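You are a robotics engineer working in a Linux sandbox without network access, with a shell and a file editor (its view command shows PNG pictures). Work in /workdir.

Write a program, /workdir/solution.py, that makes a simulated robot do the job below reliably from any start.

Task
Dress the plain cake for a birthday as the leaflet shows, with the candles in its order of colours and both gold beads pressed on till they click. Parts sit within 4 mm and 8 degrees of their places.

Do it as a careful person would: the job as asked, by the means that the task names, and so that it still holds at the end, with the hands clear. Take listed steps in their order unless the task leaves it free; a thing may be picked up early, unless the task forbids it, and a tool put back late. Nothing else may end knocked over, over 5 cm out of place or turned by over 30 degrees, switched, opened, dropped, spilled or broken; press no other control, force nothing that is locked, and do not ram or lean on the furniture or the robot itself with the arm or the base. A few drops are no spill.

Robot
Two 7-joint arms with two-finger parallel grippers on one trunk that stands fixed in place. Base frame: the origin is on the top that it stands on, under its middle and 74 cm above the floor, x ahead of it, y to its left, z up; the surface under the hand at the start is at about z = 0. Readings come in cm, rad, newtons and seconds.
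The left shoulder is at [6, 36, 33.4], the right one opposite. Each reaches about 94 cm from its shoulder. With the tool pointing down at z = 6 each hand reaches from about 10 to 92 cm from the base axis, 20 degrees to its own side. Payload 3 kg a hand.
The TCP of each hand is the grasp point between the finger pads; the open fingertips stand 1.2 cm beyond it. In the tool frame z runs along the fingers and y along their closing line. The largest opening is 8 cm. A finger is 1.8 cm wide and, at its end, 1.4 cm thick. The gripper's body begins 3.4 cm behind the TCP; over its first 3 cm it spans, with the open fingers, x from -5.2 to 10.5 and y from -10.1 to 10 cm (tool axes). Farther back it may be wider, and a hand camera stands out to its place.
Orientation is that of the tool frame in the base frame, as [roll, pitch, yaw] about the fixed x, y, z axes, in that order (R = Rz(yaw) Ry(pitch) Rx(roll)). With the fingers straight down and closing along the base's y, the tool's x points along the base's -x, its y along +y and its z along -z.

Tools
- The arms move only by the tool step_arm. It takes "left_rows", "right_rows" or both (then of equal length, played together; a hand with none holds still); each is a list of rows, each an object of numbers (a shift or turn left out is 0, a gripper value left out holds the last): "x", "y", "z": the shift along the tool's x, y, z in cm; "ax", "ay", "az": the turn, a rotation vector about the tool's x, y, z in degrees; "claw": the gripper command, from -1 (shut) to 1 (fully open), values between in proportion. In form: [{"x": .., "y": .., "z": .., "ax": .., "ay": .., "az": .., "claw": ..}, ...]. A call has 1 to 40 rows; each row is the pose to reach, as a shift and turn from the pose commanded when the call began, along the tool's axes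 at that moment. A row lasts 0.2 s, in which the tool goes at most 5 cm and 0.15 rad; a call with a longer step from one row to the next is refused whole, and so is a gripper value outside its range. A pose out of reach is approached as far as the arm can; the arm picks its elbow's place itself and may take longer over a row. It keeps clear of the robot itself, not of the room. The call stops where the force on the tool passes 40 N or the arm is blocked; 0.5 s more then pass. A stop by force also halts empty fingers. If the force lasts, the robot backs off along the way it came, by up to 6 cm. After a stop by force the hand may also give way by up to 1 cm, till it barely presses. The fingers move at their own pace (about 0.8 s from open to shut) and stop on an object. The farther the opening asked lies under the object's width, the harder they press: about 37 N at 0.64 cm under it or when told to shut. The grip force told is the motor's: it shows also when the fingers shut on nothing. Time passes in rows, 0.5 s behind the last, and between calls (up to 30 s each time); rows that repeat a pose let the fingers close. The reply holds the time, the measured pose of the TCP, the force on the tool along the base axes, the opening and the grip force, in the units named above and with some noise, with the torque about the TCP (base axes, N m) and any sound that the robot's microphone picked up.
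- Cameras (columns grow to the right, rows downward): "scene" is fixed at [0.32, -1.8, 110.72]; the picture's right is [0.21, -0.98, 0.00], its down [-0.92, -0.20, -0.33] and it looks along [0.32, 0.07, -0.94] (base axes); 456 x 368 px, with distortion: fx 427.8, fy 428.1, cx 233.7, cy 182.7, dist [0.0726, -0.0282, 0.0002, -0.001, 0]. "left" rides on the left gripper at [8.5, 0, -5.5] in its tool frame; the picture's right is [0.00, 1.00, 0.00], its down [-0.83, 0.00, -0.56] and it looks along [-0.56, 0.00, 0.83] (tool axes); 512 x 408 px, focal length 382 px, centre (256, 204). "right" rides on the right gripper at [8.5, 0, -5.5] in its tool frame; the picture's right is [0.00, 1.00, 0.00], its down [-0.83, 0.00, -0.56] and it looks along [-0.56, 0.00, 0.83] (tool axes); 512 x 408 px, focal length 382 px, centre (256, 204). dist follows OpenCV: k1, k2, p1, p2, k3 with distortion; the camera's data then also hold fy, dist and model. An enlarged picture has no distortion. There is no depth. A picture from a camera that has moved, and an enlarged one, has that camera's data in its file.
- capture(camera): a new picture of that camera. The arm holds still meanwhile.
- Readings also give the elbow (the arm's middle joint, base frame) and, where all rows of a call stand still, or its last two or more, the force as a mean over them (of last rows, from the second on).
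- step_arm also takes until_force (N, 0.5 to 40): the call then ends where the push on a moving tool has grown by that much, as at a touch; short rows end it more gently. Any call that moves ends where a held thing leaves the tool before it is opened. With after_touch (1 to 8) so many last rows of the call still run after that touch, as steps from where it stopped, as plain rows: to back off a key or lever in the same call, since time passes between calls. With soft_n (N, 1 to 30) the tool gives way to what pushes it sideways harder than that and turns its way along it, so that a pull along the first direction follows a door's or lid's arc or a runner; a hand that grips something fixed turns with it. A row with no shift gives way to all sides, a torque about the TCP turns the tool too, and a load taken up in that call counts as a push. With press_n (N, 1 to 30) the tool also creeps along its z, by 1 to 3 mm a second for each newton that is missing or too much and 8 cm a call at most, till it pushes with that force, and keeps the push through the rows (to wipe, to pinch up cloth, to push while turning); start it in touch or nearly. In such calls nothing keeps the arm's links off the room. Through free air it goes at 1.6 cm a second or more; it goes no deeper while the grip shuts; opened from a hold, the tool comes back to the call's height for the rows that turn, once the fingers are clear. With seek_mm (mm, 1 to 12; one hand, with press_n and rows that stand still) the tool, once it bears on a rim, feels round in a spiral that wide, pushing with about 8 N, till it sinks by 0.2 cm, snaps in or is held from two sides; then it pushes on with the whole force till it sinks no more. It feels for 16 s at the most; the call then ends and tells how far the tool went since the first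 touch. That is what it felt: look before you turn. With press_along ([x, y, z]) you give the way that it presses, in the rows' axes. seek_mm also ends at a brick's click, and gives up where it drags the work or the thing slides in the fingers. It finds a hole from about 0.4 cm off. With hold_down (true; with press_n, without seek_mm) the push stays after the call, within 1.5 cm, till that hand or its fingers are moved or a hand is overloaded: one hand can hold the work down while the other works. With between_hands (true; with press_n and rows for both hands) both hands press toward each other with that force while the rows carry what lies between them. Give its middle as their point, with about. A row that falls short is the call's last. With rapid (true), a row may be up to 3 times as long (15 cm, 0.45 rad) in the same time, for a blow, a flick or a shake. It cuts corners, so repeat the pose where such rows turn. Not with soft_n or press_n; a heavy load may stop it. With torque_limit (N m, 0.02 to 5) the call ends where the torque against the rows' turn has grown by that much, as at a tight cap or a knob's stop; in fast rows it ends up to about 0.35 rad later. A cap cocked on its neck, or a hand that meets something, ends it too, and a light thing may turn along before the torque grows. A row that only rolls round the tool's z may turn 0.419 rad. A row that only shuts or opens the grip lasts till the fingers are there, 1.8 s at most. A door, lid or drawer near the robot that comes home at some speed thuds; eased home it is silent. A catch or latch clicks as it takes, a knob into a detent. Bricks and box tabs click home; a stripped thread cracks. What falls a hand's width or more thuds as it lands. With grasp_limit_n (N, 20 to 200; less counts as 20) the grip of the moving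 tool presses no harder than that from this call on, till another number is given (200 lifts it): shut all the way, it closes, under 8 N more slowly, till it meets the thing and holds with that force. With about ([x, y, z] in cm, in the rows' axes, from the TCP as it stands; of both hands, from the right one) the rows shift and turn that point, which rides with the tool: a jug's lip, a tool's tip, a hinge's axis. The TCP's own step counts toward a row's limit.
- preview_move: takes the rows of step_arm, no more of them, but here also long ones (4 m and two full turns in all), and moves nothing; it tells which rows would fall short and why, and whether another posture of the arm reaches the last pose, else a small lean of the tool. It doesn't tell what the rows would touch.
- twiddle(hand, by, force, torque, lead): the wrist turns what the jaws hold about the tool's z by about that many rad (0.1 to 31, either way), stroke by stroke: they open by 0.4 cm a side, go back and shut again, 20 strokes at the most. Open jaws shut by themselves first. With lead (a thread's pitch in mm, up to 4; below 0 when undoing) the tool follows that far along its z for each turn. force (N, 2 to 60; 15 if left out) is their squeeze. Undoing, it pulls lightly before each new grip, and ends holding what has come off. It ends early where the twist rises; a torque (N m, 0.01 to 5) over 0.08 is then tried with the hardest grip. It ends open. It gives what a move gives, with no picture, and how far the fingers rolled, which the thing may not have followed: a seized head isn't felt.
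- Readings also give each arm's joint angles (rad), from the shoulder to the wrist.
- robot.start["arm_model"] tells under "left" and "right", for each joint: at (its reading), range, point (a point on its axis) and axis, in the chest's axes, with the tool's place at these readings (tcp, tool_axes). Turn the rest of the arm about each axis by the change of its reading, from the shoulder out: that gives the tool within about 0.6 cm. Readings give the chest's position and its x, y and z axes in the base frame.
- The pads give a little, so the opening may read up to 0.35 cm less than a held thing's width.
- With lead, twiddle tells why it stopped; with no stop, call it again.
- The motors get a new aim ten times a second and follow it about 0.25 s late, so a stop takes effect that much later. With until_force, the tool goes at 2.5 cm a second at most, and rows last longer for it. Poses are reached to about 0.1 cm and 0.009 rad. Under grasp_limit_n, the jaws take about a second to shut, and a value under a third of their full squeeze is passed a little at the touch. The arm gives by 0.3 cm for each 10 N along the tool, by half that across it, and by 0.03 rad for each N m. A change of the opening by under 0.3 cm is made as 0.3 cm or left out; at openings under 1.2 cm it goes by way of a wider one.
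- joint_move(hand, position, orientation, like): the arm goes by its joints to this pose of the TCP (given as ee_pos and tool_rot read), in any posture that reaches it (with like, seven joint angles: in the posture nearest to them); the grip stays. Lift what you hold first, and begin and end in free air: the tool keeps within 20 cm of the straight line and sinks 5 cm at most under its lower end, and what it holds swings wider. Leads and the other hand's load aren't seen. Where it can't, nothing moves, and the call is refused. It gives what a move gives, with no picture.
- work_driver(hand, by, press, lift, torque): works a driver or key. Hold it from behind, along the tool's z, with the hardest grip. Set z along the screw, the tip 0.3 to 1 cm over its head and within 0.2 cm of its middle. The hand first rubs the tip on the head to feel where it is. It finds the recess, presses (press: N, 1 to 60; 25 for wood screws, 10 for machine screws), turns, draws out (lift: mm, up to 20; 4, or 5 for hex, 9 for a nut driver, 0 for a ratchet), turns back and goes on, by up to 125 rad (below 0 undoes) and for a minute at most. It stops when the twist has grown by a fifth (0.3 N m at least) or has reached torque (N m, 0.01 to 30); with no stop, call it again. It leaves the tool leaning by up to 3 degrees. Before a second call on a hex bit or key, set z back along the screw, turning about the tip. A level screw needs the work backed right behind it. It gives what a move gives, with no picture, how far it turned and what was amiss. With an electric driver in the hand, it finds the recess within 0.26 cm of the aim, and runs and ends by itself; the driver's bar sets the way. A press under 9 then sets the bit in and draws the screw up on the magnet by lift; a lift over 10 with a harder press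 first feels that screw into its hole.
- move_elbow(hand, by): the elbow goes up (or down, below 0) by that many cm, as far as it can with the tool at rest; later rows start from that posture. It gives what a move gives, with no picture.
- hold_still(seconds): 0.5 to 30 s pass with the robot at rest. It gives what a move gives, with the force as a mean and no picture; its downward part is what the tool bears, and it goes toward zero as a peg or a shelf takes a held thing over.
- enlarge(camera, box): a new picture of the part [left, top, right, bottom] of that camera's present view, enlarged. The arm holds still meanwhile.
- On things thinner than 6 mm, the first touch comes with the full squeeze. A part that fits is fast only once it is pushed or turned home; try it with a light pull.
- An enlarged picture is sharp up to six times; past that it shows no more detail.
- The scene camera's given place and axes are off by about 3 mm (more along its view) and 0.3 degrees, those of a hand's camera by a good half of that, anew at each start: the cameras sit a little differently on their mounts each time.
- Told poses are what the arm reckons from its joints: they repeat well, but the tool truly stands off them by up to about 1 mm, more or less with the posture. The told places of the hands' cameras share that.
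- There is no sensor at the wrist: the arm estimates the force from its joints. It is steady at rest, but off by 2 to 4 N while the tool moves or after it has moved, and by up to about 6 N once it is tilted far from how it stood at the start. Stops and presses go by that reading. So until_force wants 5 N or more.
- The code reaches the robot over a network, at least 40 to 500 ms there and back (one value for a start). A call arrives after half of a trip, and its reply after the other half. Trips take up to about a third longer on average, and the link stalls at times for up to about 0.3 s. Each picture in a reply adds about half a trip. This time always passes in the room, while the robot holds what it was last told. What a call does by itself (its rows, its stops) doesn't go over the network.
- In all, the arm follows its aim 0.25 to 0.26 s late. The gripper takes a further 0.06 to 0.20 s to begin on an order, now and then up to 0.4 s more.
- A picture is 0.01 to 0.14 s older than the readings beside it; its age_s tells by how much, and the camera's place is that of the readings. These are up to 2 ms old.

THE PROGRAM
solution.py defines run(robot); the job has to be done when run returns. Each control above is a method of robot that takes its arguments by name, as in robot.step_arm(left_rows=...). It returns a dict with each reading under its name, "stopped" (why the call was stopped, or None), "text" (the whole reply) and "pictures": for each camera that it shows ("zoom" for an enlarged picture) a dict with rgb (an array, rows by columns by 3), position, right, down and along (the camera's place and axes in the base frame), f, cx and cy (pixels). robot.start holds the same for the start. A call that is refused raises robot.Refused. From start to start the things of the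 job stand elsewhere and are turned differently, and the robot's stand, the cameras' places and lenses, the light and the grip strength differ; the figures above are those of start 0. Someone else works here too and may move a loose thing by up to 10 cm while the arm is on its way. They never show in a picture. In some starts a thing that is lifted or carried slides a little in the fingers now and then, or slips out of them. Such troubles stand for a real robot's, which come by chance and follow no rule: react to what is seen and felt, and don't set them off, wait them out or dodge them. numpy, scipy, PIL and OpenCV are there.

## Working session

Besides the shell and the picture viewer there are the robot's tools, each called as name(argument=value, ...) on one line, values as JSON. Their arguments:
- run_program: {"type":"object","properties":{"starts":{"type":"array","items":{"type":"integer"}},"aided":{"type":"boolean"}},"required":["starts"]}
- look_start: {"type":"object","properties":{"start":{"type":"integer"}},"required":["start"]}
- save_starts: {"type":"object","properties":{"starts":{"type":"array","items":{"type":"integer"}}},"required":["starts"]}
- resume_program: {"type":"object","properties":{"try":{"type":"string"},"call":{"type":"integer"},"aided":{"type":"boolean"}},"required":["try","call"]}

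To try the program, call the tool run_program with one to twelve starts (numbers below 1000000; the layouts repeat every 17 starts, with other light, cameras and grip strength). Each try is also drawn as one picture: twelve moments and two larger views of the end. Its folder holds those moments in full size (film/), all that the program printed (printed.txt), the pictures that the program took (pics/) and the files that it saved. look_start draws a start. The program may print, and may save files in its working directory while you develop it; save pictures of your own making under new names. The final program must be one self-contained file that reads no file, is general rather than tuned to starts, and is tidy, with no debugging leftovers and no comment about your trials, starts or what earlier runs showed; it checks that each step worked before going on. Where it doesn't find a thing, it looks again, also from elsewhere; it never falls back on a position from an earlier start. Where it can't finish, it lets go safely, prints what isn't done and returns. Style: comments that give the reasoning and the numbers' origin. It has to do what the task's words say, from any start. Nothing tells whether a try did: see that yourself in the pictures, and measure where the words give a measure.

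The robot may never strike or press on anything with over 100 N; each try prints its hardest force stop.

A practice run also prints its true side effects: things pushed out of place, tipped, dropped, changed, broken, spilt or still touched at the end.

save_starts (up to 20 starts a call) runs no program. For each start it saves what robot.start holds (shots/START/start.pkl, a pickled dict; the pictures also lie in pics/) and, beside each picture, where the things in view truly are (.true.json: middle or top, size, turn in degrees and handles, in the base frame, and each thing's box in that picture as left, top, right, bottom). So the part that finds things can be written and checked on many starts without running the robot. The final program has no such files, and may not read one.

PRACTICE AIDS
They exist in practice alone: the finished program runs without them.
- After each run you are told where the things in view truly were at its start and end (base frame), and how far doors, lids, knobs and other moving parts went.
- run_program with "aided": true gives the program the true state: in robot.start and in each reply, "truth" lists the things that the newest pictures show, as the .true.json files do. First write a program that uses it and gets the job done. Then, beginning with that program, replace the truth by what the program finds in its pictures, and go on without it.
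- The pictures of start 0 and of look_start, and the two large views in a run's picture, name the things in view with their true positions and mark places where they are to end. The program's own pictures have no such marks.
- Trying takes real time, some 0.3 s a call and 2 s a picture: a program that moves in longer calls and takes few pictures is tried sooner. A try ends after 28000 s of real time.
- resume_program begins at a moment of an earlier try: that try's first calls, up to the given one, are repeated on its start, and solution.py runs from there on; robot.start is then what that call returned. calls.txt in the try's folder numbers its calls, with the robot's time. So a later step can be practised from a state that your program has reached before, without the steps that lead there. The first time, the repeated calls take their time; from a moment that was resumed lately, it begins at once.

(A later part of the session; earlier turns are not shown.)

```bash
cd /workdir && cat src/p7_plan.py
```

```text
# ---------------------------------------------------------------- planning

# Where an idle hand waits: high on its own side, clear of the boards and of the other arm.
PARKED = {side: pose((30, 1.45 * at[1], 40), tool_rotation(0.3 * np.sign(at[1]), -20 * DEG))
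          for side, at in SHOULDER.items()}
AIR = 2.5       # the room that a hand needs where a move by the joints begins or ends


def cheapest(costs, count=None):
    """The indices of the finite costs, the lowest first."""
    return zip(*np.unravel_index(np.argsort(costs, None)[:np.isfinite(costs).sum()][:count], costs.shape))


def best_posture(side, tool, world, room):
    """The cheapest posture for a tool pose in which the arm keeps that much room, or None."""
    q, cost = postures(side, tool, 150)
    q = q[np.argsort(cost)[:np.isfinite(cost).sum()]][::2]
    q = q[world.allows(side, q)]
    if len(q):
        rooms = world.ball_room(forward(side, q)[1], room + 2)
        for wanted in (room + 2, room):
            if rooms.max() >= wanted - 0.01:
                return q[np.argmax(rooms >= wanted - 0.01)]
    return None


def followed(side, tools, joints):
    """The posture in which an arm ends that goes through these nearby tool poses, or None if it has to jump."""
    for tool in tools[np.linspace(0, len(tools) - 1, 4).astype(int)[1:]]:
        before, joints = joints, posture_near(side, tool, joints)
        if joints is None or np.abs(joints - before).max() > 0.3:
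            return None
    return joints


def body_at(side, joints, opening):
    tool, balls = forward(side, joints)
    return hand_world(tool, opening) + World(balls=balls)


@functools.cache
def parked_joints(side):
    return best_posture(side, PARKED[side], FIXTURES, 1)


@functools.cache
def parked_body(side):
    return body_at(side, parked_joints(side), 8)


class Router:
    """Finds joint angles to pass through on the way to a goal, by growing a tree of free moves from each end."""
    chance = np.random.default_rng(0)

    def __init__(self, arm, goal, world):
        self.arm, self.world, self.ends = arm, world, np.array([arm.joints, goal])
        self.bar_radii = np.minimum(0.7 * world.off_barred(arm.side, self.ends).min(0), 0.6)
        self.end_places, self.end_rooms = self.rooms(self.ends)

    def rooms(self, joints):
        tools, balls = forward(self.arm.side, joints)
        balls = np.concatenate([balls, moved_balls(tools, self.arm.load_balls())], 1)
        room = np.minimum(self.world.hand_room(tools, self.arm.opening, 4).min(0), self.world.ball_room(balls, 4))
        barred = (self.world.off_barred(self.arm.side, joints) < self.bar_radii).any(1)
        return tools[:, :3, 3], np.where(barred, -1, room)

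    def reached(self, a, b, wanted):
        """The posture farthest along from a to b that one joint move gets to with the wanted room, or None."""
        steps = along_line(a, b, 0.05)
        places, room = self.rooms(steps)
        # Near both ends of the whole way it is enough to keep most of the room that is there.
        least = (np.minimum(0.6 * self.end_rooms, self.end_rooms - 0.1)
                 + 0.15 * norm(places[:, None] - self.end_places, axis=2)).min(1)
        count = np.argmin(np.append(room >= np.minimum(least, wanted), False))
        while count > 5 or count == len(steps):
            # joint_move takes no way that strays 20 cm from the straight line or sinks 5 cm under its lower end.
            way = places[:count]
            if (norm(way - np.linspace(way[0], way[-1], count), axis=1).max() < 17
                    and way[:, 2].min() > way[[0, -1], 2].min() - 4):
                return steps[count - 1]
            count = count * 2 // 3
        return None

    def aims(self, count):
        """Postures to grow toward: the other end, both ends raised, the parked one, then any near the straight way."""
        side = self.arm.side
        yield self.ends[1]
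        for height in (12, 24):
            for end in self.ends[::-1]:
                raised = posture_near(side, shifted(forward(side, end)[0], EZ * height), end)
                yield parked_joints(side) if raised is None or np.abs(raised - end).max() > 1 else raised
        yield from [parked_joints(side)] * 2
        share = np.clip(self.chance.uniform(-0.3, 1.3, (4 * count, 1)), 0, 1)
        q = self.ends[0] + share * np.diff(self.ends, axis=0) + self.chance.normal(0, 0.5, (4 * count, 7))
        q = np.clip(q, LOWEST + 0.15, HIGHEST - 0.15)
        yield from q[self.rooms(q)[1] > 3.9][:count]

    def stops(self):
        for wanted, count in ((3.5, 40), (2, 150)):
            trees = [[[end]] for end in self.ends]      # each entry is a way from that end

            def grown(tree, toward):
                way = min(tree, key=lambda way: norm(way[-1] - toward))
                joints = self.reached(way[-1], toward, wanted)
                if joints is not None:
                    tree.append(way + [joints])
                return joints

            for i, toward in enumerate(self.aims(count)):
                new = grown(trees[i % 2], toward)
                if new is not None and np.array_equal(grown(trees[1 - i % 2], new), new):
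                    return self.shortened(trees[0][-1] + trees[1][-1][-2::-1], wanted)
        raise Trouble(f'the {self.arm.side} arm has no free way')

    def shortened(self, way, wanted):
        if len(way) == 1:
            return []
        i = next((i for i in range(len(way) - 1, 1, -1)
                  if np.array_equal(self.reached(way[0], way[i], wanted), way[i])), 1)
        return [way[i]] + self.shortened(way[i:], wanted)


def viewpoint(arms, world, target, distance, slants, facing=None):
    """The arm and its joint angles for a clear look at a target from about that far and slant (degrees off upright).

    facing is the azimuth, seen from the target, that the camera should best be at.
    """
    yaw, slant, far = (a.ravel() for a in np.meshgrid(np.arange(0, 360, 15) * DEG, np.array(slants) * DEG,
                                                      distance + np.array([0, 6, 14])))
    tools = pose(rotation=tool_rotation(yaw, slant - CAMERA_LEAN))
    tools = shifted(tools, target - apply(tools @ MOUNT, EZ * far[:, None, None])[:, 0])
    common = 0.1 * (far - distance) + 2 * np.abs(slant - slants[0] * DEG)
    common += np.where(world.hand_room(tools, 8, 4).min(0) > 3, 0, np.inf)
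    if facing is not None:
        common += 1 + np.cos(yaw - facing)
    costs = np.array([common + posture_costs(arm.side, tools) + 0.2 * angle_between(tools[:, :3, 1], arm.tool[:3, 1])
                      + 0.02 * norm(target - SHOULDER[arm.side]) for arm in arms])
    for a, i in cheapest(costs):
        both = world + parked_body(OTHER[arms[a].side])
        # An overview is worth having even if something stands in its middle.
        clear = distance > 40 or both.in_sight(apply(tools[i], MOUNT[:3, 3]), target, 4)
        if clear and both.hand_room(tools[i][None], 8, 4).min() > 3:
            joints = best_posture(arms[a].side, tools[i], both, 2)
            if joints is not None:
                return arms[a], joints
    raise Trouble('no place to look from')


def aim(tool, kind, T, held):
    """The tool pose nearest to this one in which a part, held so, is at pose T but for its spin."""
    M = T[:3, :3].T @ tool[:3, :3] @ held[:3, :3]
    spin = np.arctan2(M[1, 0] - M[0, 1], M[0, 0] + M[1, 1])
    return T @ pose(rotation=turn_z(spin if kind.round else np.pi * round(spin / np.pi))) @ inverse(held)


class Stance(NamedTuple):
    """Where a hand takes or leaves a part. It comes from a posture in free air, and straight down the last bit."""
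    tool: np.ndarray
    rise: float             # the height of that last bit
    away: np.ndarray        # the shift from its top to free air
    joints: np.ndarray


class Stances:
    """The tool poses for a part: a row for each grip (or each pose of the part) and a column for each spin.

    Costs are worked out for all at once from the hand's room and the arm's posture. The whole arm and the way up
    are checked only for a pose that is about to be chosen.
    """

    def __init__(self, world, kind, T, grips, rise, shunned=(), rows=True):
        self.world, self.kind, self.rise = world, kind, rise
        spins = kind.spins[:1] if np.all(grips.rough) else kind.spins
        self.tools = (T[..., None, :, :] @ spins @ inverse(grips.held)[..., None, :, :]).reshape(-1, len(spins), 4, 4)
        self.held = np.broadcast_to(grips.held, (len(self.tools), 4, 4))
        self.openings, self.widths = (np.broadcast_to(a, len(self.tools)) for a in (grips.opening, grips.width))
        room = np.zeros((2, *self.tools.shape[:2]))
        free = np.broadcast_to(np.reshape(rows, (-1, 1)), room.shape[1:])
        room[:, free] = world.hand_room(self.tools[free], self.openings[np.nonzero(free)[0]], 2)
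        free = room.min(0) > 0.12
        self.costs = {side: np.full(free.shape, np.inf) for side in SHOULDER}
        for side, costs in self.costs.items() if free.any() else ():
            costs[free] = (0.12 / room[0, free] + 0.4 / room[1, free] + posture_costs(side, self.tools[free])
                           + 0.02 * norm(self.tools[free][:, :3, 3] - SHOULDER[side], axis=1))
        # What has gone wrong before is tried again only for want of anything else.
        for side, tool in shunned:
            self.costs[side] += 2 * (norm(self.tools[..., :3, :] - tool[:3], axis=-2) < (0.4, 0.4, 0.4, 2)).all(-1)

    def best(self, side, row=None):
        """The cheapest stance that stands the full check, in one row or in all; or None."""
        costs = self.costs[side] if row is None else self.costs[side][row:row + 1]
        for _ in range(40):
            i, spin = np.unravel_index(np.argmin(costs), costs.shape)
            if np.isinf(costs[i, spin]):
                break
            stance = self.checked(side, i + (row or 0), spin)
            if stance:
                return stance
            # Poses turned much the same way are likely to fail as well, so others are tried before them.
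            tools = self.tools if row is None else self.tools[row:row + 1]
            costs += 0.3 * (norm(tools[..., :3, :3] - tools[i, spin, :3, :3], axis=(-2, -1)) < 0.3)
            costs[i, spin] = np.inf
        costs[:] = np.inf
        return None

    def checked(self, side, row, spin):
        tool, opening = self.tools[row, spin], self.openings[row]
        world = self.world + parked_body(OTHER[side])
        shutting = np.linspace(opening, self.widths[row], 5)
        if self.world.hand_room(np.array([tool] * len(shutting)), shutting, 1).min() < 0.03:
            return None
        low = best_posture(side, tool, world, 0.5)
        if low is None:
            return None
        skin = apply(tool @ self.held[row], self.kind.skin)
        heights = np.concatenate([np.arange(0, 5, 0.5), np.arange(5, 20)])
        outward = unit((tool[:3, 3] - min(SHOULDER.values(), key=lambda at: norm(at - tool[:3, 3]))) * (1, 1, 0))
        # Close to a shoulder there is no room overhead and the arm cannot fold any further, so it rises outward.
        for rise, slope in ((self.rise, 0), (self.rise, 1), (self.rise + 1, 1), (self.rise + 1, 2.5)):
            beyond = np.maximum(heights - rise, 0)
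            away = np.outer(beyond, EZ + slope * outward)
            tools = pose(away + np.outer(heights - beyond, EZ)) @ tool
            balls = moved_balls(tools @ self.held[row], self.kind.balls)
            room, load_room = world.hand_room(tools, opening, 3).min(0), world.ball_room(balls, 3)
            own_room = room_to_hand(apply(inverse(tools), skin), opening).min(1)
            top = np.argmax((np.min([room, load_room, own_room], 0) > AIR) & (heights >= max(5, rise)))
            if not top or min(room[:top].min(), own_room[:top].min()) < 0.1:
                continue
            if slope and load_room[:top][beyond[:top] > 0].min(initial=1) < 0.3:
                continue
            joints = followed(side, tools[:top + 1], low)
            if joints is not None and world.allows(side, joints) and world.ball_room(forward(side, joints)[1], 3) > 1.5:
                return Stance(tool, rise, away[top], joints)
        return None


def sight_costs(kind, held, spare=1):
    """How ill the hand's camera would see a part, held so, meet its place; inf if that is out of the picture.

    A grip is chosen with something to spare, since the part will not sit in it quite as planned.
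    """
    costs = np.zeros(len(held))
    feet = np.array([(0, 0, 0)] if kind.round else [(-6, 0, 0), (6, 0, 0)])
    for below in (0.3, 4):
        seen = apply(inverse(MOUNT) @ held, feet - EZ * below)
        costs[(np.abs(seen[..., :2]) > (1.02 - 0.05 * spare) * HALF_VIEW * seen[..., 2:]).any((1, 2))] = np.inf
    # Holes are best seen from some 40 degrees off upright; a pole's top shows from any side.
    slant = angle_between(apply(inverse(held), MOUNT[:3, 3]) - feet.mean(0), EZ)
    if kind is not BEAD:
        costs[np.abs(slant - 45 * DEG) > (36 - 8 * spare) * DEG] = np.inf
    return costs + 0.8 * np.abs(slant - 38 * DEG) + 0.5 * angle_between(held[:, :3, 2], -EZ)


def elbow_room(world, places):
    """How far places are from all that stands higher than a board, up to the 12 cm that a hand can use."""
    points = places * (1, 1, 0) + EZ * 2
    rooms = [prism.distance(points) for prism in world.prisms if prism.high[2] > 1]
    rooms += [norm(points - ball[:3], axis=1) - ball[3] for ball in world.balls]
    return np.min(rooms, 0, initial=12)


def for_leaving(grips):
    """To let go, the fingers need to open only a little."""
    return grips._replace(opening=np.where(grips.rough, grips.opening, grips.width + 0.7))


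class Meeting(NamedTuple):
    """A hand-over: both arms' postures, with the taker BACK cm short of the part, and its grip."""
    giver: np.ndarray
    taker: np.ndarray
    grip: Grip


BACK = 7


class Planner:
    """Finds how a part gets to its goal: straight from hand to place, by way of the other hand, or laid down anew."""
    # What the last two ways cost on top of a grip; a plain placing costs about 3.
    DETOURS = (7, 12)

    def __init__(self, scene, part, goal, shunned):
        self.scene, self.part, self.kind, self.goal, self.shunned = scene, part, part.kind, goal, shunned
        self.world = scene.world(without=part)

    def at_goal(self, grips, rows=True):
        return Stances(self.world, self.kind, self.goal, for_leaving(grips), self.kind.entry + 2, self.shunned, rows)

    def picking(self):
        """The arm, grip and stance to pick the part up with, such that it can go on from there."""
        grips, T = self.kind.grips, self.scene.grounded(self.part)
        picks = Stances(self.world, self.kind, self.kind.squared(T), grips, 3.5 if self.part.racked else 1.5,
                        self.shunned)
        sight = sight_costs(self.kind, grips.held)
        usable = np.isfinite(sight + np.minimum(*picks.costs.values()).min(1))
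        places = self.at_goal(grips, usable)
        sides, ways = list(SHOULDER), (self.placing, self.handing_over, self.laying_down)
        onward = np.array([[places.costs[side].min(1) + sight, *np.outer(self.DETOURS, np.ones(len(sight)))]
                           for side in sides])
        while True:
            picking = np.array([picks.costs[side].min(1) + grips.cost for side in sides])
            totals = picking[:, None] + onward
            s, way, g = np.unravel_index(np.argmin(totals), totals.shape)
            if np.isinf(totals[s, way, g]):
                return None
            stance = picks.best(sides[s], g)
            if stance and picks.costs[sides[s]][g].min() + grips.cost[g] <= picking[s, g]:
                if ways[way](sides[s], grips.at(g)):
                    return sides[s], grips.at(g), stance
                onward[s, way, g] = np.inf

    def rough_picking(self):
        """The same for a part that no proper grip can take where it is. It is only carried into the open."""
        T = self.scene.grounded(self.part)
        for count in () if self.part.racked else (6000, 40000):
            grips = self.kind.rough_grips(T, count)
            picks = Stances(self.world, self.kind, T, grips, 1.5, self.shunned)
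            costs = np.array([picks.costs[side][:, 0] + grips.cost for side in SHOULDER])
            for s, g in cheapest(costs, 150):
                side, grip = list(SHOULDER)[s], grips.at(g)
                shut = grip._replace(held=self.kind.centred(grip.held))
                # Off the middle, the part is pushed there by one finger, so its way must be level and free.
                pushed = apply(picks.tools[g, 0] @ np.linspace(grip.held, shut.held, 4), self.kind.skin)
                if self.world.room(pushed + EZ * 0.15, 1).min() > 0 and (stance := picks.best(side, g)):
                    if self.laying_down(side, shut):
                        return side, grip, stance
        return None

    def placing(self, side, grip):
        if grip.rough or np.isinf(sight_costs(self.kind, grip.held[None], spare=0)[0]):
            return None
        return self.at_goal(grip).best(side)

    def takes(self):
        """The grips from above that a taker may use, and their stances at the goal."""
        grips = self.kind.grips
        grips = grips._replace(cost=grips.cost + sight_costs(self.kind, grips.held))
        grips = grips.at(np.isfinite(grips.cost) & (grips.held[:, 2, 2] < -0.85))
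        return grips, self.at_goal(grips)

    def handing_over(self, side, grip):
        if len(self.kind.stretches) < 2 or grip.rough:
            return None
        (takes, places), taker = self.takes, OTHER[side]
        costs = takes.cost + places.costs[taker].min(1)
        rows = np.argsort(costs)[:min(40, np.isfinite(costs).sum())]
        # The giver's hand is thought of as high above the table, so that only the hands are in each other's way.
        giver = pose(EZ * 100)
        tools = giver @ grip.held @ self.kind.spins[::3 if self.kind.round else 1] @ inverse(takes.held[rows])[:, None]
        hand = hand_world(giver, grip.width) + hand_world(giver, grip.opening)
        room = hand.hand_room(tools.reshape(-1, 4, 4), takes.opening[rows].repeat(tools.shape[1]), 2)
        room = room.reshape(2, *tools.shape[:2])
        totals = np.where(room.min(0) > 0.2, costs[rows, None] + 0.2 / (room[0] + 0.01) + 1 / (room[1] + 0.01), np.inf)
        for i, spin in cheapest(totals, 30):
            tool, take = tools[i, spin], takes.at(rows[i])
            # The taker comes along its own z and the giver leaves along its own.
            steps = pose(np.outer((0.7, 1.5, 3, 5, BACK), EZ))
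            passing = np.concatenate([tool @ inverse(steps), steps @ tool])
            if (hand.hand_room(passing, take.opening, 1).min() > 0.2 and places.best(taker, rows[i])
                    and hand.in_sight(apply(tool, MOUNT[:3, 3]), tool[:3, 3], 2)):
                joints = self.meeting(side, inverse(giver) @ tool)
                if joints:
                    return Meeting(*joints, take)
        return None

    def meeting(self, side, between):
        """Postures, in the free space over the table's middle, in which the two hands stand so to each other."""
        turns = Rotation.random(150, random_state=0).as_matrix()
        gives = np.concatenate([pose(place, turns) for place in ((36, 0, 42), (44, 0, 50))])
        takes, back = gives @ between, pose(np.linspace(0 * EZ, -EZ * BACK, 4))
        # Each hand should come from its own side, so that the arms don't cross.
        crossing = np.sign(SHOULDER[side][1]) * (gives[:, 1, 2] - takes[:, 1, 2])
        costs = posture_costs(side, gives) + posture_costs(OTHER[side], takes) + 2 * crossing
        for i, in cheapest(costs, 15):
            giver = best_posture(side, gives[i], self.world, 4)
            if giver is None or self.world.hand_room(np.array([gives[i], takes[i]]), 8, 5).min() < 4:
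                continue
            taker = best_posture(OTHER[side], takes[i], self.world + body_at(side, giver, 4), 2.5)
            if taker is None or World(balls=forward(side, giver)[1]).hand_room(takes[i][None], 4, 2).min() < 1:
                continue
            backed = {s: followed(s, tool @ back, q)
                      for s, tool, q in ((side, gives[i], giver), (OTHER[side], takes[i], taker))}
            if all(q is not None and self.world.allows(s, q) and self.world.ball_room(forward(s, q)[1], 4) > 3
                   for s, q in backed.items()):
                return giver, backed[OTHER[side]]
        return None

    def open_places(self):
        """Level places on the table or a board with the most room round them, well apart."""
        # They keep off the table's ends, and off the shoulders, where the arms are cramped.
        grid = np.array([(x, y, 0) for x in range(19, 52, 3) for y in range(-45, 46, 3)], float)
        grid = grid[np.hypot(grid[:, 0] - 6, np.abs(grid[:, 1]) - 36) > 21]
        grid[:, 2] = np.where(self.world.room_to_prisms(grid + EZ * 0.4, 1) > 0, 0, 0.8)
        round_it = np.array([direction(a, np.pi / 2) for a in np.arange(12) * np.pi / 6]) * (self.kind.shape.reach + 1)
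        level = np.abs(self.world.room_to_prisms(grid[:, None] + round_it + EZ * 0.3, 1) - 0.3).max(1) < 0.1
        room = level * elbow_room(self.world, grid)
        places = []
        while len(places) < 5 and room.max() > self.kind.shape.reach + 2:
            places.append(grid[np.argmax(room)])
            room[norm(grid - places[-1], axis=1) < 12] = 0
        return places

    def laying_down(self, side, grip, anyhow=False):
        """A stance to lay the part down at an open place, in a handier rest than it had or out of a tight spot."""
        tilt = angle_between(self.part.origin[:3, 2], EZ) / DEG
        rank = np.argmin(np.abs(np.array(self.kind.rests) - tilt))
        # If it has to go down anyhow, it is let go as near to lying as the grip allows, so that it tips only a little.
        tilts = self.kind.rests + [65, 45, 25, 0] if anyhow else self.kind.rests[:rank + self.part.crowded]
        rests = [self.kind.resting(np.zeros(3), 0, tilt * DEG) for tilt in tilts]
        # Out of a rough grip it is put down just as it lay.
        as_it_lay = self.kind.standing_on(np.zeros(3), self.part.origin[:3, :3])
        for rest in [as_it_lay] if grip.rough else rests + [as_it_lay] * anyhow:
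            turned = pose(EZ * 0.1, turn_z(np.arange(12) * np.pi / 6)) @ rest
            alone = Stances(World(), self.kind, shifted(turned[::4], EX * 40), grip, 1.5)
            for place in self.open_places if np.isfinite(np.minimum(*alone.costs.values())).any() else ():
                poses = shifted(turned, place)
                stance = Stances(self.world, self.kind, poses, for_leaving(grip), 1.5, self.shunned).best(side)
                if stance:
                    return stance
        return None
```

```bash
cd /workdir && sed -n 1,300p src/p8_job.py
```

```text
# ---------------------------------------------------------------- the job

class Place:
    """Where one part belongs: in a hole of the cake, or on the parts that fill other places."""

    def __init__(self, name, kind, colour=None, hole=None, on=(), after=()):
        self.name, self.kind, self.colour, self.hole, self.on = name, kind, colour or kind.colours[0], hole, on
        self.needs, self.part = [*on, *after], None

    def marks(self, scene):
        """The things whose poses fix this place."""
        return [place.part for place in self.on] or [scene.cake]

    def mouths(self, scene):
        """The points at which the part first meets what takes it."""
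        if self.on:
            return np.array([apply(part.estimate.T, EZ * part.kind.shape.solids[0].high[2])
                             for part in self.marks(scene)])
        return apply(scene.cake.estimate.T, [(*self.hole, CAKE_TOP)])

    def goal(self, scene):
        mouths = self.mouths(scene)
        along = mouths[-1] - mouths[0] if len(mouths) > 1 else scene.cake.estimate.T[:3, 0]
        return pose(mouths.mean(0) - EZ * self.kind.entry, turn_z(np.arctan2(along[1], along[0])))

    def holds(self, scene, part):
        """Whether a part sits here. In its hole it slides home by itself; out of it, it leans or is over 1 cm high."""
        near = norm(part.estimate.centre - apply(self.goal(scene), self.kind.shape.centre)) < 0.6
        return near and (part.clicked if self.kind is BEAD else angle_between(part.estimate.T[:3, 2], EZ) < 8 * DEG)

    def expected(self, scene, depth_doubt):
        """Where a part that sits here must be, give or take the fit's play and the arm's error."""
        goal = self.goal(scene)
        return Estimate.about(self.kind.shape, goal, (0.08, 0.08, depth_doubt), np.array([0.5, 0.5, 0.3]) * DEG,
                              pivot=goal[:3, 3] + EZ * self.kind.entry)


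class Job:
    # Places on the table to look down on. The first three show its middle and both sides; the rest, its fringes.
    OUTLOOKS = [np.array((x, y, 0.0)) for x, y in ((36, 0), (36, -30), (36, 30), (22, -12), (22, 12), (48, -42),
                                                   (48, 42), (24, -54), (24, 54), (44, 0))]
    ROUNDS = 14     # steps (picks, hand-overs, tries to place) that one part may take

    def __init__(self, robot):
        self.arms = {side: Arm(robot, side) for side in SHOULDER}
        self.scene, self.places = Scene(robot.start['pictures']['scene']['position']), []
        self.shunned = []       # the (side, tool pose) pairs that have been tried for the present place
        self.refuted = []       # the (kind, centre) pairs of finds that a closer look has not borne out
        self.last_seen, self.cake_in_doubt = None, False

    # ------------------------------------------------------------ getting about

    def travel(self, arm, joints, make_room=True):
        """Takes an arm through free air; the other one first gets out of its way."""
        other = self.arms[OTHER[arm.side]]
        if make_room:
            self.travel(other, parked_joints(other.side), make_room=False)
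        if apart(arm.side, arm.joints, joints) < 1:
            return
        for tries_left in range(5, -1, -1):
            try:
                for stop in Router(arm, joints, self.scene.world() + other.body()).stops():
                    arm.swing(stop)
                    self.check_load(arm)
                break
            except Blocked as blocked:
                if arm.is_at(forward(arm.side, joints)[0]):
                    break
                self.scene.barred.append((arm.side, blocked.joints))
                if not tries_left or not self.scene.world().allows(arm.side, joints):
                    raise
        arm.rest()
        self.check_load(arm)

    def check_load(self, arm):
        """If the part has slipped out, it is noted as lying somewhere below the hand."""
        if arm.has_lost():
            part = arm.let_go(arm.grip.opening)
            self.lose(part, part.estimate.centre)
            raise Trouble(f'the {part.kind.name} slipped out of the hand')

    def lose(self, part, near):
        self.scene.parts = [other for other in self.scene.parts if other is not part]
        self.last_seen = self.scene.surface(near)

    def refute(self, part):
        """A part has been moved, or it never was one. Others are looked for before the same find counts again."""
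        self.refuted.append((part.kind, part.estimate.centre))
        self.lose(part, part.estimate.centre)

    def go_look(self, target, distance, slants, facing=None, without=None):
        """Brings a free hand's camera to look at a target, and returns that arm."""
        free = [arm for arm in self.arms.values() if not arm.part]
        arm, joints = viewpoint(free, self.scene.world(without), target, distance, slants, facing)
        self.travel(arm, joints)
        return arm

    # ------------------------------------------------------------ finding things

    def find_leaflet(self):
        """Finds the leaflet, which stands at the back of the table, and returns the candles' colours in its order."""
        for y in (0, 20, -20, 40, -40):
            arm = self.go_look(np.array([42, y, 27.0]), 30, (42, 35), facing=np.pi)
            view = arm.picture()
            arm.calibrate(view)
            guesses = [Estimate.about(LEAFLET, pose((x, y + dy, 0.8), turn_z((yaw - 90) * DEG) @ turn(EX * LEAFLET_LEAN)),
                                      (1, 2.5, 0.1), (0.005, 0.005, 2 * DEG))
                       for x in range(40, 59, 3) for dy in (-16, -8, 0, 8, 16) for yaw in (-8, -4, 0, 4, 8)]
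            self.scene.leaflet = fit = best_fits(guesses, view, 6)[0]
            drawn = apply(fit.T, DRAWN_CANDLES)
            if fit.support > 0.35 and view.shows(view.project(drawn), 20).all():
                view = arm.picture(drawn, 8)
                fit = fit.loosened(0.1).fitted([view])
                stroke = np.outer(np.linspace(-0.5, 0.5, 11), EY)
                readings = []
                # The strokes are 4 mm wide, so a few sideways shifts are tried and the clearest reading is kept.
                for shift in np.linspace(-0.2, 0.2, 9):
                    seen = np.array([tint_at(view, apply(fit.T, at + stroke + EX * shift)) for at in DRAWN_CANDLES])
                    match = (seen - seen.mean(0)) @ unit([TINTS[colour] for colour in CANDLE_COLOURS]).T
                    order = linear_sum_assignment(-match)[1]
                    readings.append((match[range(5), order].min(), [CANDLE_COLOURS[i] for i in order]))
                clarity, order = max(readings)
                if clarity > 0.1:
                    return order
            self.scene.leaflet = None
        raise Trouble('the leaflet could not be read')

    def look_for_cake(self, arm, view):
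        middle = rosette_ring(view)
        return self.scene.fit_cake(arm.picture([middle + EZ * CAKE_TOP], 9), middle)

    def find_cake_again(self):
        for place in [self.scene.cake.estimate.centre] + self.OUTLOOKS[:3]:
            arm = self.go_look(place, 50, (0, 15, 30))
            if self.look_for_cake(arm, arm.picture()):
                return
        raise Trouble('the cake cannot be found')

    def find_board(self, near):
        arm = self.go_look(near, 50, (0, 10, 20))
        for T, half in patches(arm.picture(), 'teal', 0.8, 1):
            if half.min() > 11 and norm(T[:2, 3] - near[:2]) < 20:
                if board := self.scene.fit_board(arm.picture([T[:3, 3]], 16), T):
                    # What stands in a rack shows best from the side.
                    slots, T = apply(self.scene.boards[board], board.slots) + EZ * 5, self.scene.boards[board]
                    arm = self.go_look(slots.mean(0), 38, (30, 20, 40, 10), np.arctan2(-T[1, 1], -T[0, 1]))
                    return self.scene.take_stock(arm.picture(slots, 7), board)

    def find_tray(self, near):
        arm = self.go_look(near, 45, (0, 10, 20))
        for T, half in patches(arm.picture(), 'blue', TRAY_TOP, 3)[:1]:
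            self.scene.fit_tray(arm.picture([T[:3, 3] + EZ * TRAY_TOP], 11), T)

    def survey(self):
        """Finds the cake, the tray and the boards with what stands in their racks."""
        for count, place in enumerate(self.OUTLOOKS):
            if count >= 3 and self.scene.cake and len(self.scene.boards) == len(BOARDS):
                return
            arm = self.go_look(place, 55, (0, 10, 20))
            view = arm.picture()
            arm.calibrate(view)
            if not self.scene.cake:
                self.look_for_cake(arm, view)
            for T, half in patches(view, 'teal', 0.8, 1):
                if half.min() > 5 and all(norm(T[:3, 3] - known[:3, 3]) > 16 for known in self.scene.boards.values()):
                    self.find_board(T[:3, 3])
            for T, half in patches(view, 'blue', TRAY_TOP, 3)[:1] if self.scene.tray is None else ():
                self.find_tray(T[:3, 3])
        if not self.scene.cake:
            raise Trouble('the cake cannot be found')

    def missing(self):
        """The kind and colour of each part that the job needs and whose whereabouts are not known."""
        wanted = [(place.kind, place.colour) for place in self.places]
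        for part in self.scene.parts + [arm.part for arm in self.arms.values() if arm.part]:
            if (part.kind, part.colour) in wanted:
                wanted.remove((part.kind, part.colour))
        return wanted

    def search(self, outlooks, cake_weight):
        """Looks down from one place after another till no loose part is missing."""
        for place, height, slants in outlooks:
            if not self.missing():
                return
            try:
                arm = self.go_look(place, height, slants)
            except Trouble:
                continue
            view = arm.picture()
            for colour in dict.fromkeys(colour for _, colour in self.missing()):
                for spot in itertools.islice(self.scene.spots(view, colour, cake_weight), 8):
                    kinds = dict.fromkeys(kind for kind, wanted in self.missing() if wanted == colour)
                    if not kinds:
                        break
                    self.examine(arm, spot, kinds, colour)

    def examine(self, arm, spot, kinds, colour):
        view = arm.picture([spot + EZ], 2.5 * max(kind.shape.reach for kind in kinds))
        fit, kind = max(((self.scene.identify(view, kind, spot)[0], kind) for kind in kinds),
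                        key=lambda entry: entry[0].evidence)
        # From above, a holder has much the outline of a bead. A banner is too thin to show its colour, but unique.
        inside = apply(fit.T, 0.7 * kind.skin + 0.3 * kind.shape.centre)
        coloured = nearest_colour(tint_at(view, inside), (*kind.colours, 'white', 'wood', 'teal')) == colour
        known = self.scene.is_taken(fit.centre) or any(k is kind and norm(at - fit.centre) < 2 for k, at in self.refuted)
        if fit.support > 0.5 and fit.evidence > 1.5 and (coloured or kind is BANNER) and not known:
            self.scene.parts.append(Part(kind, colour, fit))

    def search_everywhere(self, near=None):
        """The cake is full of gleams and pink, so it is searched only near where a part was lost, or late."""
        if near is not None:
            self.search([(near, 42, (0, 10, 20)), (near, 36, (35, 25))], 0.3)
        self.search([(place, 55, (0, 10, 20)) for place in self.OUTLOOKS[2::-1] + self.OUTLOOKS[3:5]], 0)
        self.search([(place, 50, (10, 0, 20)) for place in self.OUTLOOKS], 0.3)

    def study(self, part):
        """Makes sure how a loose part lies: from above, then aslant till one reading stands out."""
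        kind, centre = part.kind, part.estimate.centre
        distance = 20 + 1.5 * kind.shape.reach
        try:
            arm = self.go_look(centre, distance, (0, 10, 20, 30, 45), without=part)
        except Trouble:
            self.refute(part)
            raise
        view = arm.picture([centre], kind.shape.reach + 2.5)
        rivals, reading = self.scene.identify(view, kind, self.scene.surface(centre), part), 1
        for turned in (0, 2, -2) if rivals[0].support > 0.45 else ():
            T = rivals[0].T
            # A banner is looked at from its flat side, anything else from its foot's.
            side = -T[:3, 2] if kind.round else T[:3, 1] * np.sign(T[:3, 1] @ (view.eye - rivals[0].centre + EX))
            facing = np.arctan2(side[1], side[0]) + turned if turned or np.hypot(*side[:2]) > 0.4 else None
            try:
                arm = self.go_look(rivals[0].centre, distance, (40, 30, 50, 20), facing, part)
            except Trouble:
                continue
            view = arm.picture([rivals[0].centre], kind.shape.reach + 1.5)
            rivals = best_fits([rival.loosened(0.12, 2 * DEG) for rival in rivals], view, 5, self.scene.screens(part))
            unlike = [rival for rival in rivals if angle_between(rival.T[:3, 2], rivals[0].T[:3, 2]) > 15 * DEG
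                      and (kind.round or abs(rival.T[:3, 2] @ rivals[0].T[:3, 2]) < 0.9)]
            # Glare may wash out the banner's words, which alone tell its top from its foot.
            reading = uprightness(view, rivals[0]) if kind is BANNER else 1
            if (rivals[0].support > 0.5 and abs(reading) > 0.28
                    and all(rivals[0].evidence > rival.evidence + 1 for rival in unlike)):
                break
        if rivals[0].support < 0.45 or self.scene.is_taken(rivals[0].centre, part):
            self.refute(part)
            raise Trouble(f'the {kind.name} is no longer where it was')
        part.estimate, part.eye = self.scene.settled(rivals[0], kind), view.eye
        # One that stands is seldom upside down, so that takes a clear reading.
        if reading < -0.25 * abs(part.estimate.T[2, 2]):
            part.estimate.T = part.estimate.T @ pose(2 * kind.shape.centre, turn_y(np.pi))

    # ------------------------------------------------------------ handling a part

    def pick(self, part, place):
        if not part.racked:
            self.study(part)
        if place.holds(self.scene, part):
            place.part, part.place = part, place
            return
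        if part.clicked:
            raise Trouble('it is fast on a pole that is out of place')
        kind = part.kind
        part.origin = part.estimate.T
        part.crowded = elbow_room(self.scene.world(part), part.estimate.centre[None])[0] < 7
        planner = Planner(self.scene, part, place.goal(self.scene), self.shunned)
        # A part that is hemmed in gets a rough grip only at the second time of asking; its neighbours may go first.
        plan = planner.picking() or (part.failures > 1 and planner.rough_picking())
        if not plan:
            raise Trouble(f'there is no way to take the {kind.name}')
        side, grip, stance = plan
        arm = self.arms[side]
        self.shunned.append((side, stance.tool))
        self.travel(arm, stance.joints)
        arm.open_to(grip.opening)
        try:
            for above, stray in ((stance.rise, NUDGED), (0, None)):
                view = arm.picture(apply(part.estimate.T, kind.shape.box), 1)
                if not part.follow(view, self.scene.screens(part), stray):
                    if part.racked:
                        self.lose(part, part.estimate.centre)
                    raise Trouble(f'the {kind.name} has moved')
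                target = aim(stance.tool, kind, part.estimate.T, grip.held)
                self.keep_to_plan(arm, target, stance, grip.opening, part)
                arm.reach(shifted(target, EZ * above))
            arm.shut_on(part, grip)
            part.racked = False
            self.scene.parts.remove(part)
        except Trouble:
            arm.open_to(grip.opening)
            raise
        finally:
            arm.withdraw(stance)
        self.check_load(arm)

    def keep_to_plan(self, arm, target, stance, opening, part=None):
        """A corrected pose may differ a little from the planned one, as long as the hand still has room."""
        shift = norm(target[:3, 3] - stance.tool[:3, 3])
        twist = Rotation.from_matrix(target[:3, :3].T @ stance.tool[:3, :3]).magnitude()
        tips, rest = self.scene.world(part).hand_room(shifted(target, EZ * 0.15)[None], opening, 1)[:, 0]
        if shift > 1 or twist > 12 * DEG or tips <= 0 or rest < -0.05:
```

```bash
cd /workdir && sed -n 300,600p src/p8_job.py
```

```text
        if shift > 1 or twist > 12 * DEG or tips <= 0 or rest < -0.05:
            raise Trouble(f'the {arm.side} hand needs a new plan')

    def see_load(self, arm, view, screens):
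        """Measures how the part sits in the fingers now; it may have slid or turned between the pads."""
        self.check_load(arm)
        held, swivel = arm.held, arm.part.kind.swivel * DEG
        guesses = [held.loosened(0.01, 0.1 * DEG).favoured(0.5)]
        # It slides out of the fingers or along its own axis, at most by the pads' length. The less, the likelier.
        slides = [0 * EZ] + [way * far for way in (EZ, held.T[:3, 2], -held.T[:3, 2]) for far in (0.8, 1.6)]
        for slide, step in itertools.product(slides, range(-4, 5)):
            T = pose(PADS + slide, turn_y(3.3 * step * swivel)) @ shifted(held.T, -PADS)
            guess = Estimate.about(held.shape, T, (0.3, 0.02, 0.3), (0.5 * DEG, 1.7 * swivel, 0.5 * DEG), PADS)
            guesses.append(guess.favoured(-0.2 * norm(slide) - 0.05 * abs(step)))
        fit = best_fits([guess.moved(arm.tool) for guess in guesses], view, 8, screens)[0]
        if fit.support > 0.35:
            arm.held = fit.moved(inverse(arm.tool))
        return fit.support > 0.35

    def hand_over(self, giver, meeting):
        taker, part, grip = self.arms[OTHER[giver.side]], giver.part, meeting.grip
        self.travel(giver, meeting.giver)
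        taker.open_to(grip.opening)
        self.travel(taker, meeting.taker, make_room=False)
        giver.rest()
        self.see_load(giver, giver.picture(), [taker.screen()])
        part.estimate, start = giver.held.moved(giver.tool).loosened(0.1), taker.tool
        try:
            for short, stray in ((2, (0.4, 8 * DEG)), (0, None)):
                view = taker.picture(apply(part.estimate.T, part.kind.shape.box), 1)
                if not part.follow(view, [giver.screen()], stray):
                    raise Trouble(f'the {part.kind.name} is not to be seen in the other hand')
                giver.held = part.estimate.moved(inverse(giver.tool))
                target = aim(start, part.kind, part.estimate.T, grip.held)
                if hand_world(giver.tool, giver.opening).hand_room(target[None], grip.opening, 1).min() <= 0:
                    raise Trouble('the hands need a new plan')
                taker.reach(target @ pose(-EZ * short), guard=12)
            taker.shut_on(part, grip)
        except Trouble:
            taker.open_to(grip.opening)
            taker.glide(start)
            giver.rest()
            raise
        giver.let_go(giver.grip.opening)
        giver.glide(giver.tool @ pose(-EZ * BACK), 1.0)
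        self.travel(giver, parked_joints(giver.side), make_room=False)

    def lay_down(self, arm, stance):
        self.travel(arm, stance.joints)
        # The guard ends the way down if the part meets the table early.
        arm.reach(shifted(stance.tool, EZ * stance.rise))
        arm.glide(stance.tool, 0.2, guard=6)
        self.check_load(arm)
        self.scene.parts.append(arm.let_go(for_leaving(arm.grip).opening))
        arm.withdraw(stance)

    def look_ahead(self, arm, place, marks, stray=None):
        """Measures the held part, and the things that fix its place, in one picture. Tells whether they are there."""
        shape = place.kind.shape
        points = np.vstack([place.mouths(self.scene), apply(arm.tool @ arm.held.T, shape.box)])
        view = arm.picture(points, 1.5) if place.on else arm.picture()
        if not self.see_load(arm, view, self.scene.screens()):
            raise Trouble(f'the {place.kind.name} is not to be seen in the hand')
        return all([mark.follow(view, self.scene.screens(mark) + [(shape, arm.tool @ arm.held.T)], stray)
                    for mark in marks])

    def sight_place(self, arm, place, stance):
        """Finds a place exactly, from high enough for the held part not to hide it."""
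        for under in place.on:
            under.part.estimate = under.expected(self.scene, 0.03)
        # A slanting camera may have to come lower to show the place at all.
        if not arm.outlook().shows(arm.outlook().project(place.mouths(self.scene)), 40).all():
            arm.reach(shifted(stance.tool, EZ * stance.rise))
        start, asides = arm.tool, [0]
        if place.kind is BANNER:
            # The camera looks along the banner, which hides the poles unless the hand steps aside.
            world = self.scene.world()
            asides = [y for y in (3.5, -3.5) if world.hand_room((start @ pose(EY * y))[None], 1, 2).min() > 1] or [0]
        for y, stray in zip(asides, (NUDGED, None)):
            if y:
                arm.reach(start @ pose(EY * y))
            if not self.look_ahead(arm, place, place.marks(self.scene), stray) and stray:
                self.cake_in_doubt = True
                raise Trouble('its place is not where it was')

    def line_up(self, arm, place, stance):
        """Brings the part to 4 mm over its place. Returns the tool's pose at home."""
        kind = place.kind
        self.sight_place(arm, place, stance)
        # One camera tells least well how far off the part is, so a second and third try allow for that either way.
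        ahead = unit((arm.tool @ MOUNT)[:3, 2] * (1, 1, 0)) * (0, 0.15, -0.15)[arm.setbacks - 1]
        for count, gap in enumerate((2.0, 0.4, 0.4, 0.4)):
            if count > 1:
                self.look_ahead(arm, place, [] if place.on else place.marks(self.scene))
            home = shifted(aim(stance.tool, kind, place.goal(self.scene), arm.held.T), ahead)
            self.keep_to_plan(arm, home, stance, for_leaving(arm.grip).opening)
            over = shifted(home, EZ * (kind.entry + gap))
            miss = (over - arm.tool) @ arm.held.T[:, 3]
            if count > 1 and norm(miss[:2]) < 0.05 and abs(miss[2]) < 0.2:
                break
            arm.reach(over, 1.0)
        return home

    def press_bead(self, arm, home):
        """Pushes the bead down its pole a millimetre at a time till it clicks, which takes 25 N at the most."""
        idle, start, clicks, pushed = arm.force[2], arm.tool, arm.clicks, 0
        while arm.clicks == clicks and arm.force[2] - idle < 32 and pushed < 3.6:
            step = 0.12 if arm.force[2] - idle > 4 or arm.tool[2, 3] < home[2, 3] + 0.6 else 0.25
            arm.glide(shifted(arm.tool, -EZ * step))
            pushed += step
            # A push that builds up while the bead is still high means that it sits on the pole's end.
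            if arm.force[2] - idle > 8 and arm.tool[2, 3] > home[2, 3] + BEAD.entry - 0.3:
                break
        # Pressed all the way down, it is home even if the click was not heard.
        bottomed = arm.force[2] - idle >= 32 and abs(arm.tool[2, 3] - home[2, 3]) < 0.25
        # The arm is a spring: it is eased back before the fingers open.
        arm.rise(max(pushed - (start[2, 3] - arm.tool[2, 3]), 0))
        return bottomed or arm.clicks > clicks

    def push_home(self, arm, kind, home):
        """Lowers a loosely fitting part, the first bit slowly. Once it is well in, it may slide the rest by itself."""
        for left, step, guard in ((kind.entry - 0.5, 0.08, 6), (0.3 if kind is BANNER else 0.08, 0.25, 8)):
            if arm.glide(shifted(home, EZ * left), step, guard)['stopped']:
                break
        return arm.tool[2, 3] - home[2, 3] < 0.5 * kind.entry

    def insert(self, arm, place, stance):
        self.travel(arm, stance.joints)
        kind, part = place.kind, arm.part
        try:
            home = self.line_up(arm, place, stance)
            went_in = self.press_bead(arm, home) if kind is BEAD else self.push_home(arm, kind, home)
            # A part that has slipped out this close to its place may well have slid into it.
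            if not went_in and not arm.has_lost():
                raise Trouble('it did not go in')
            part.clicked = went_in and kind is BEAD
            self.scene.parts.append(arm.let_go(for_leaving(arm.grip).opening))
        finally:
            arm.withdraw(stance)
        view = arm.picture(apply(place.goal(self.scene), kind.shape.box), 1.5)
        if not self.sits(view, part, place) and not part.clicked:
            raise Trouble('it is not seen to sit right')
        place.part, part.place = part, place

    def sits(self, view, part, place):
        part.estimate = place.expected(self.scene, 0.2)
        return part.follow(view, self.scene.screens(part), (0.4, 3 * DEG)) and place.holds(self.scene, part)

    def fill(self, place):
        """Gets one place filled, deciding anew after each step from what is known then."""
        self.shunned, troubles = [], []
        for _ in range(self.ROUNDS):
            try:
                self.advance(place)
                troubles.clear()
            except Trouble as trouble:
                print(f'{place.name}: {trouble}')
                troubles.append(str(trouble))
            # The same trouble five times running will not go away; it may once other parts are out of the way.
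            if place.part or troubles[-5:].count(troubles and troubles[-1]) == 5:
                break
        self.empty_hands()

    def advance(self, place):
        for arm in self.arms.values():
            if arm.part:
                arm.rest()
                self.check_load(arm)
        if self.cake_in_doubt:
            self.cake_in_doubt = False
            self.find_cake_again()
        arm = next((arm for arm in self.arms.values() if arm.part), None)
        if arm is None:
            for board, T in list(self.scene.boards.items()):
                if board.kind is place.kind and (place.kind, place.colour) in self.missing():
                    self.find_board(T[:3, 3])
            if (place.kind, place.colour) in self.missing():
                self.search_everywhere(self.last_seen)
            parts = [part for part in self.scene.parts
                     if not part.place and (part.kind, part.colour) == (place.kind, place.colour)]
            if not parts:
                self.refuted.clear()
                raise Trouble('it cannot be found')
            goal = place.goal(self.scene)[:3, 3]
            part = min(parts, key=lambda part: norm(part.estimate.centre - goal) + 8 * part.failures)
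            part.failures += 1
            return self.pick(part, place)
        planner = Planner(self.scene, arm.part, place.goal(self.scene), self.shunned)
        grip = arm.grip._replace(held=arm.held.T)
        arm.setbacks += 1
        if arm.setbacks <= 3 and (stance := planner.placing(arm.side, grip)):
            self.shunned.append((arm.side, stance.tool))
            self.insert(arm, place, stance)
        elif arm.setbacks <= 3 and (meeting := planner.handing_over(arm.side, grip)):
            self.hand_over(arm, meeting)
        elif stance := planner.laying_down(arm.side, grip) or planner.laying_down(arm.side, grip, anyhow=True):
            self.lay_down(arm, stance)
        else:
            raise Trouble('there is no way on with this grip')

    def empty_hands(self):
        """Puts down what is still held: at an open place if there is a way, or else gently straight below."""
        for arm in self.arms.values():
            if arm.part:
                planner = Planner(self.scene, arm.part, None, [])
                with contextlib.suppress(Trouble):
                    if stance := planner.laying_down(arm.side, arm.grip._replace(held=arm.held.T), anyhow=True):
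                        self.lay_down(arm, stance)
            if arm.part:
                drop = arm.tool[2, 3] - self.scene.surface(arm.tool[:3, 3])[2]
                arm.glide(shifted(arm.tool, -EZ * drop), 1.0, guard=6)
                self.scene.parts.append(arm.let_go(arm.grip.opening))
                arm.rise(10)

    # ------------------------------------------------------------ the whole

    def lay_out(self, colours):
        """The places in the leaflet's order. The arc is filled from its middle, where fingers have the least room."""
        poles = [Place(f'{side} pole', POLE, hole=hole) for side, hole in zip(('left', 'right'), POLE_HOLES)]
        banner = Place('banner', BANNER, on=poles)
        beads = [Place(f'bead on the {pole.name}', BEAD, on=[pole], after=[banner]) for pole in poles]
        holders = [Place(f'holder {i + 1}', HOLDER, hole=hole) for i, hole in enumerate(HOLDER_HOLES)]
        candles = [Place(f'{colour} candle', CANDLE, colour, on=[holder]) for colour, holder in zip(colours, holders)]
        self.places = [*poles, banner, *beads] + [row[i] for row in (holders, candles) for i in (2, 1, 3, 0, 4)]

    def inspect(self):
        """Looks at the work from up to four sides. A part that none of them shows in its place is to be done again."""
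        doubtful = [place for place in self.places if place.part]
        for facing in (np.pi, 2, -2, None):
            if not doubtful:
                return
            middle = self.scene.cake.estimate.centre + EZ * 5
            arm = self.go_look(middle, 34, (45, 35, 55), facing)
            view = arm.picture([middle], 12)
            doubtful = [place for place in doubtful if not self.sits(view, place.part, place)]
            if len(doubtful) > len(self.places) / 2:
                self.find_cake_again()
        # What carries a part that is seen to sit right must sit right itself.
        for place in doubtful[::-1]:
            if not any(place in other.needs and other.part for other in self.places):
                place.part.place = None
                place.part = None

    def dress_cake(self):
        for arm in self.arms.values():
            arm.rise(14)
        self.lay_out(self.find_leaflet())
        self.survey()
        self.search_everywhere()
        for _ in range(3):
            for place in self.places:
                if not place.part and all(other.part for other in place.needs):
                    self.fill(place)
            self.inspect()
            if all(place.part for place in self.places):
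                return

    def finish(self):
        """Lets go of everything, clears the hands and tells what is not done."""
        with contextlib.suppress(Trouble):
            self.empty_hands()
        for arm in self.arms.values():
            with contextlib.suppress(Trouble):
                self.travel(arm, parked_joints(arm.side), make_room=False)
        undone = [place.name for place in self.places if not place.part] if self.places else ['everything']
        print('Not done: ' + ', '.join(undone) if undone else 'The cake is dressed.')


def run(robot):
    job = Job(robot)
    try:
        job.dress_cake()
    except Trouble as trouble:
        print('Stopped:', trouble)
    finally:
        job.finish()
```

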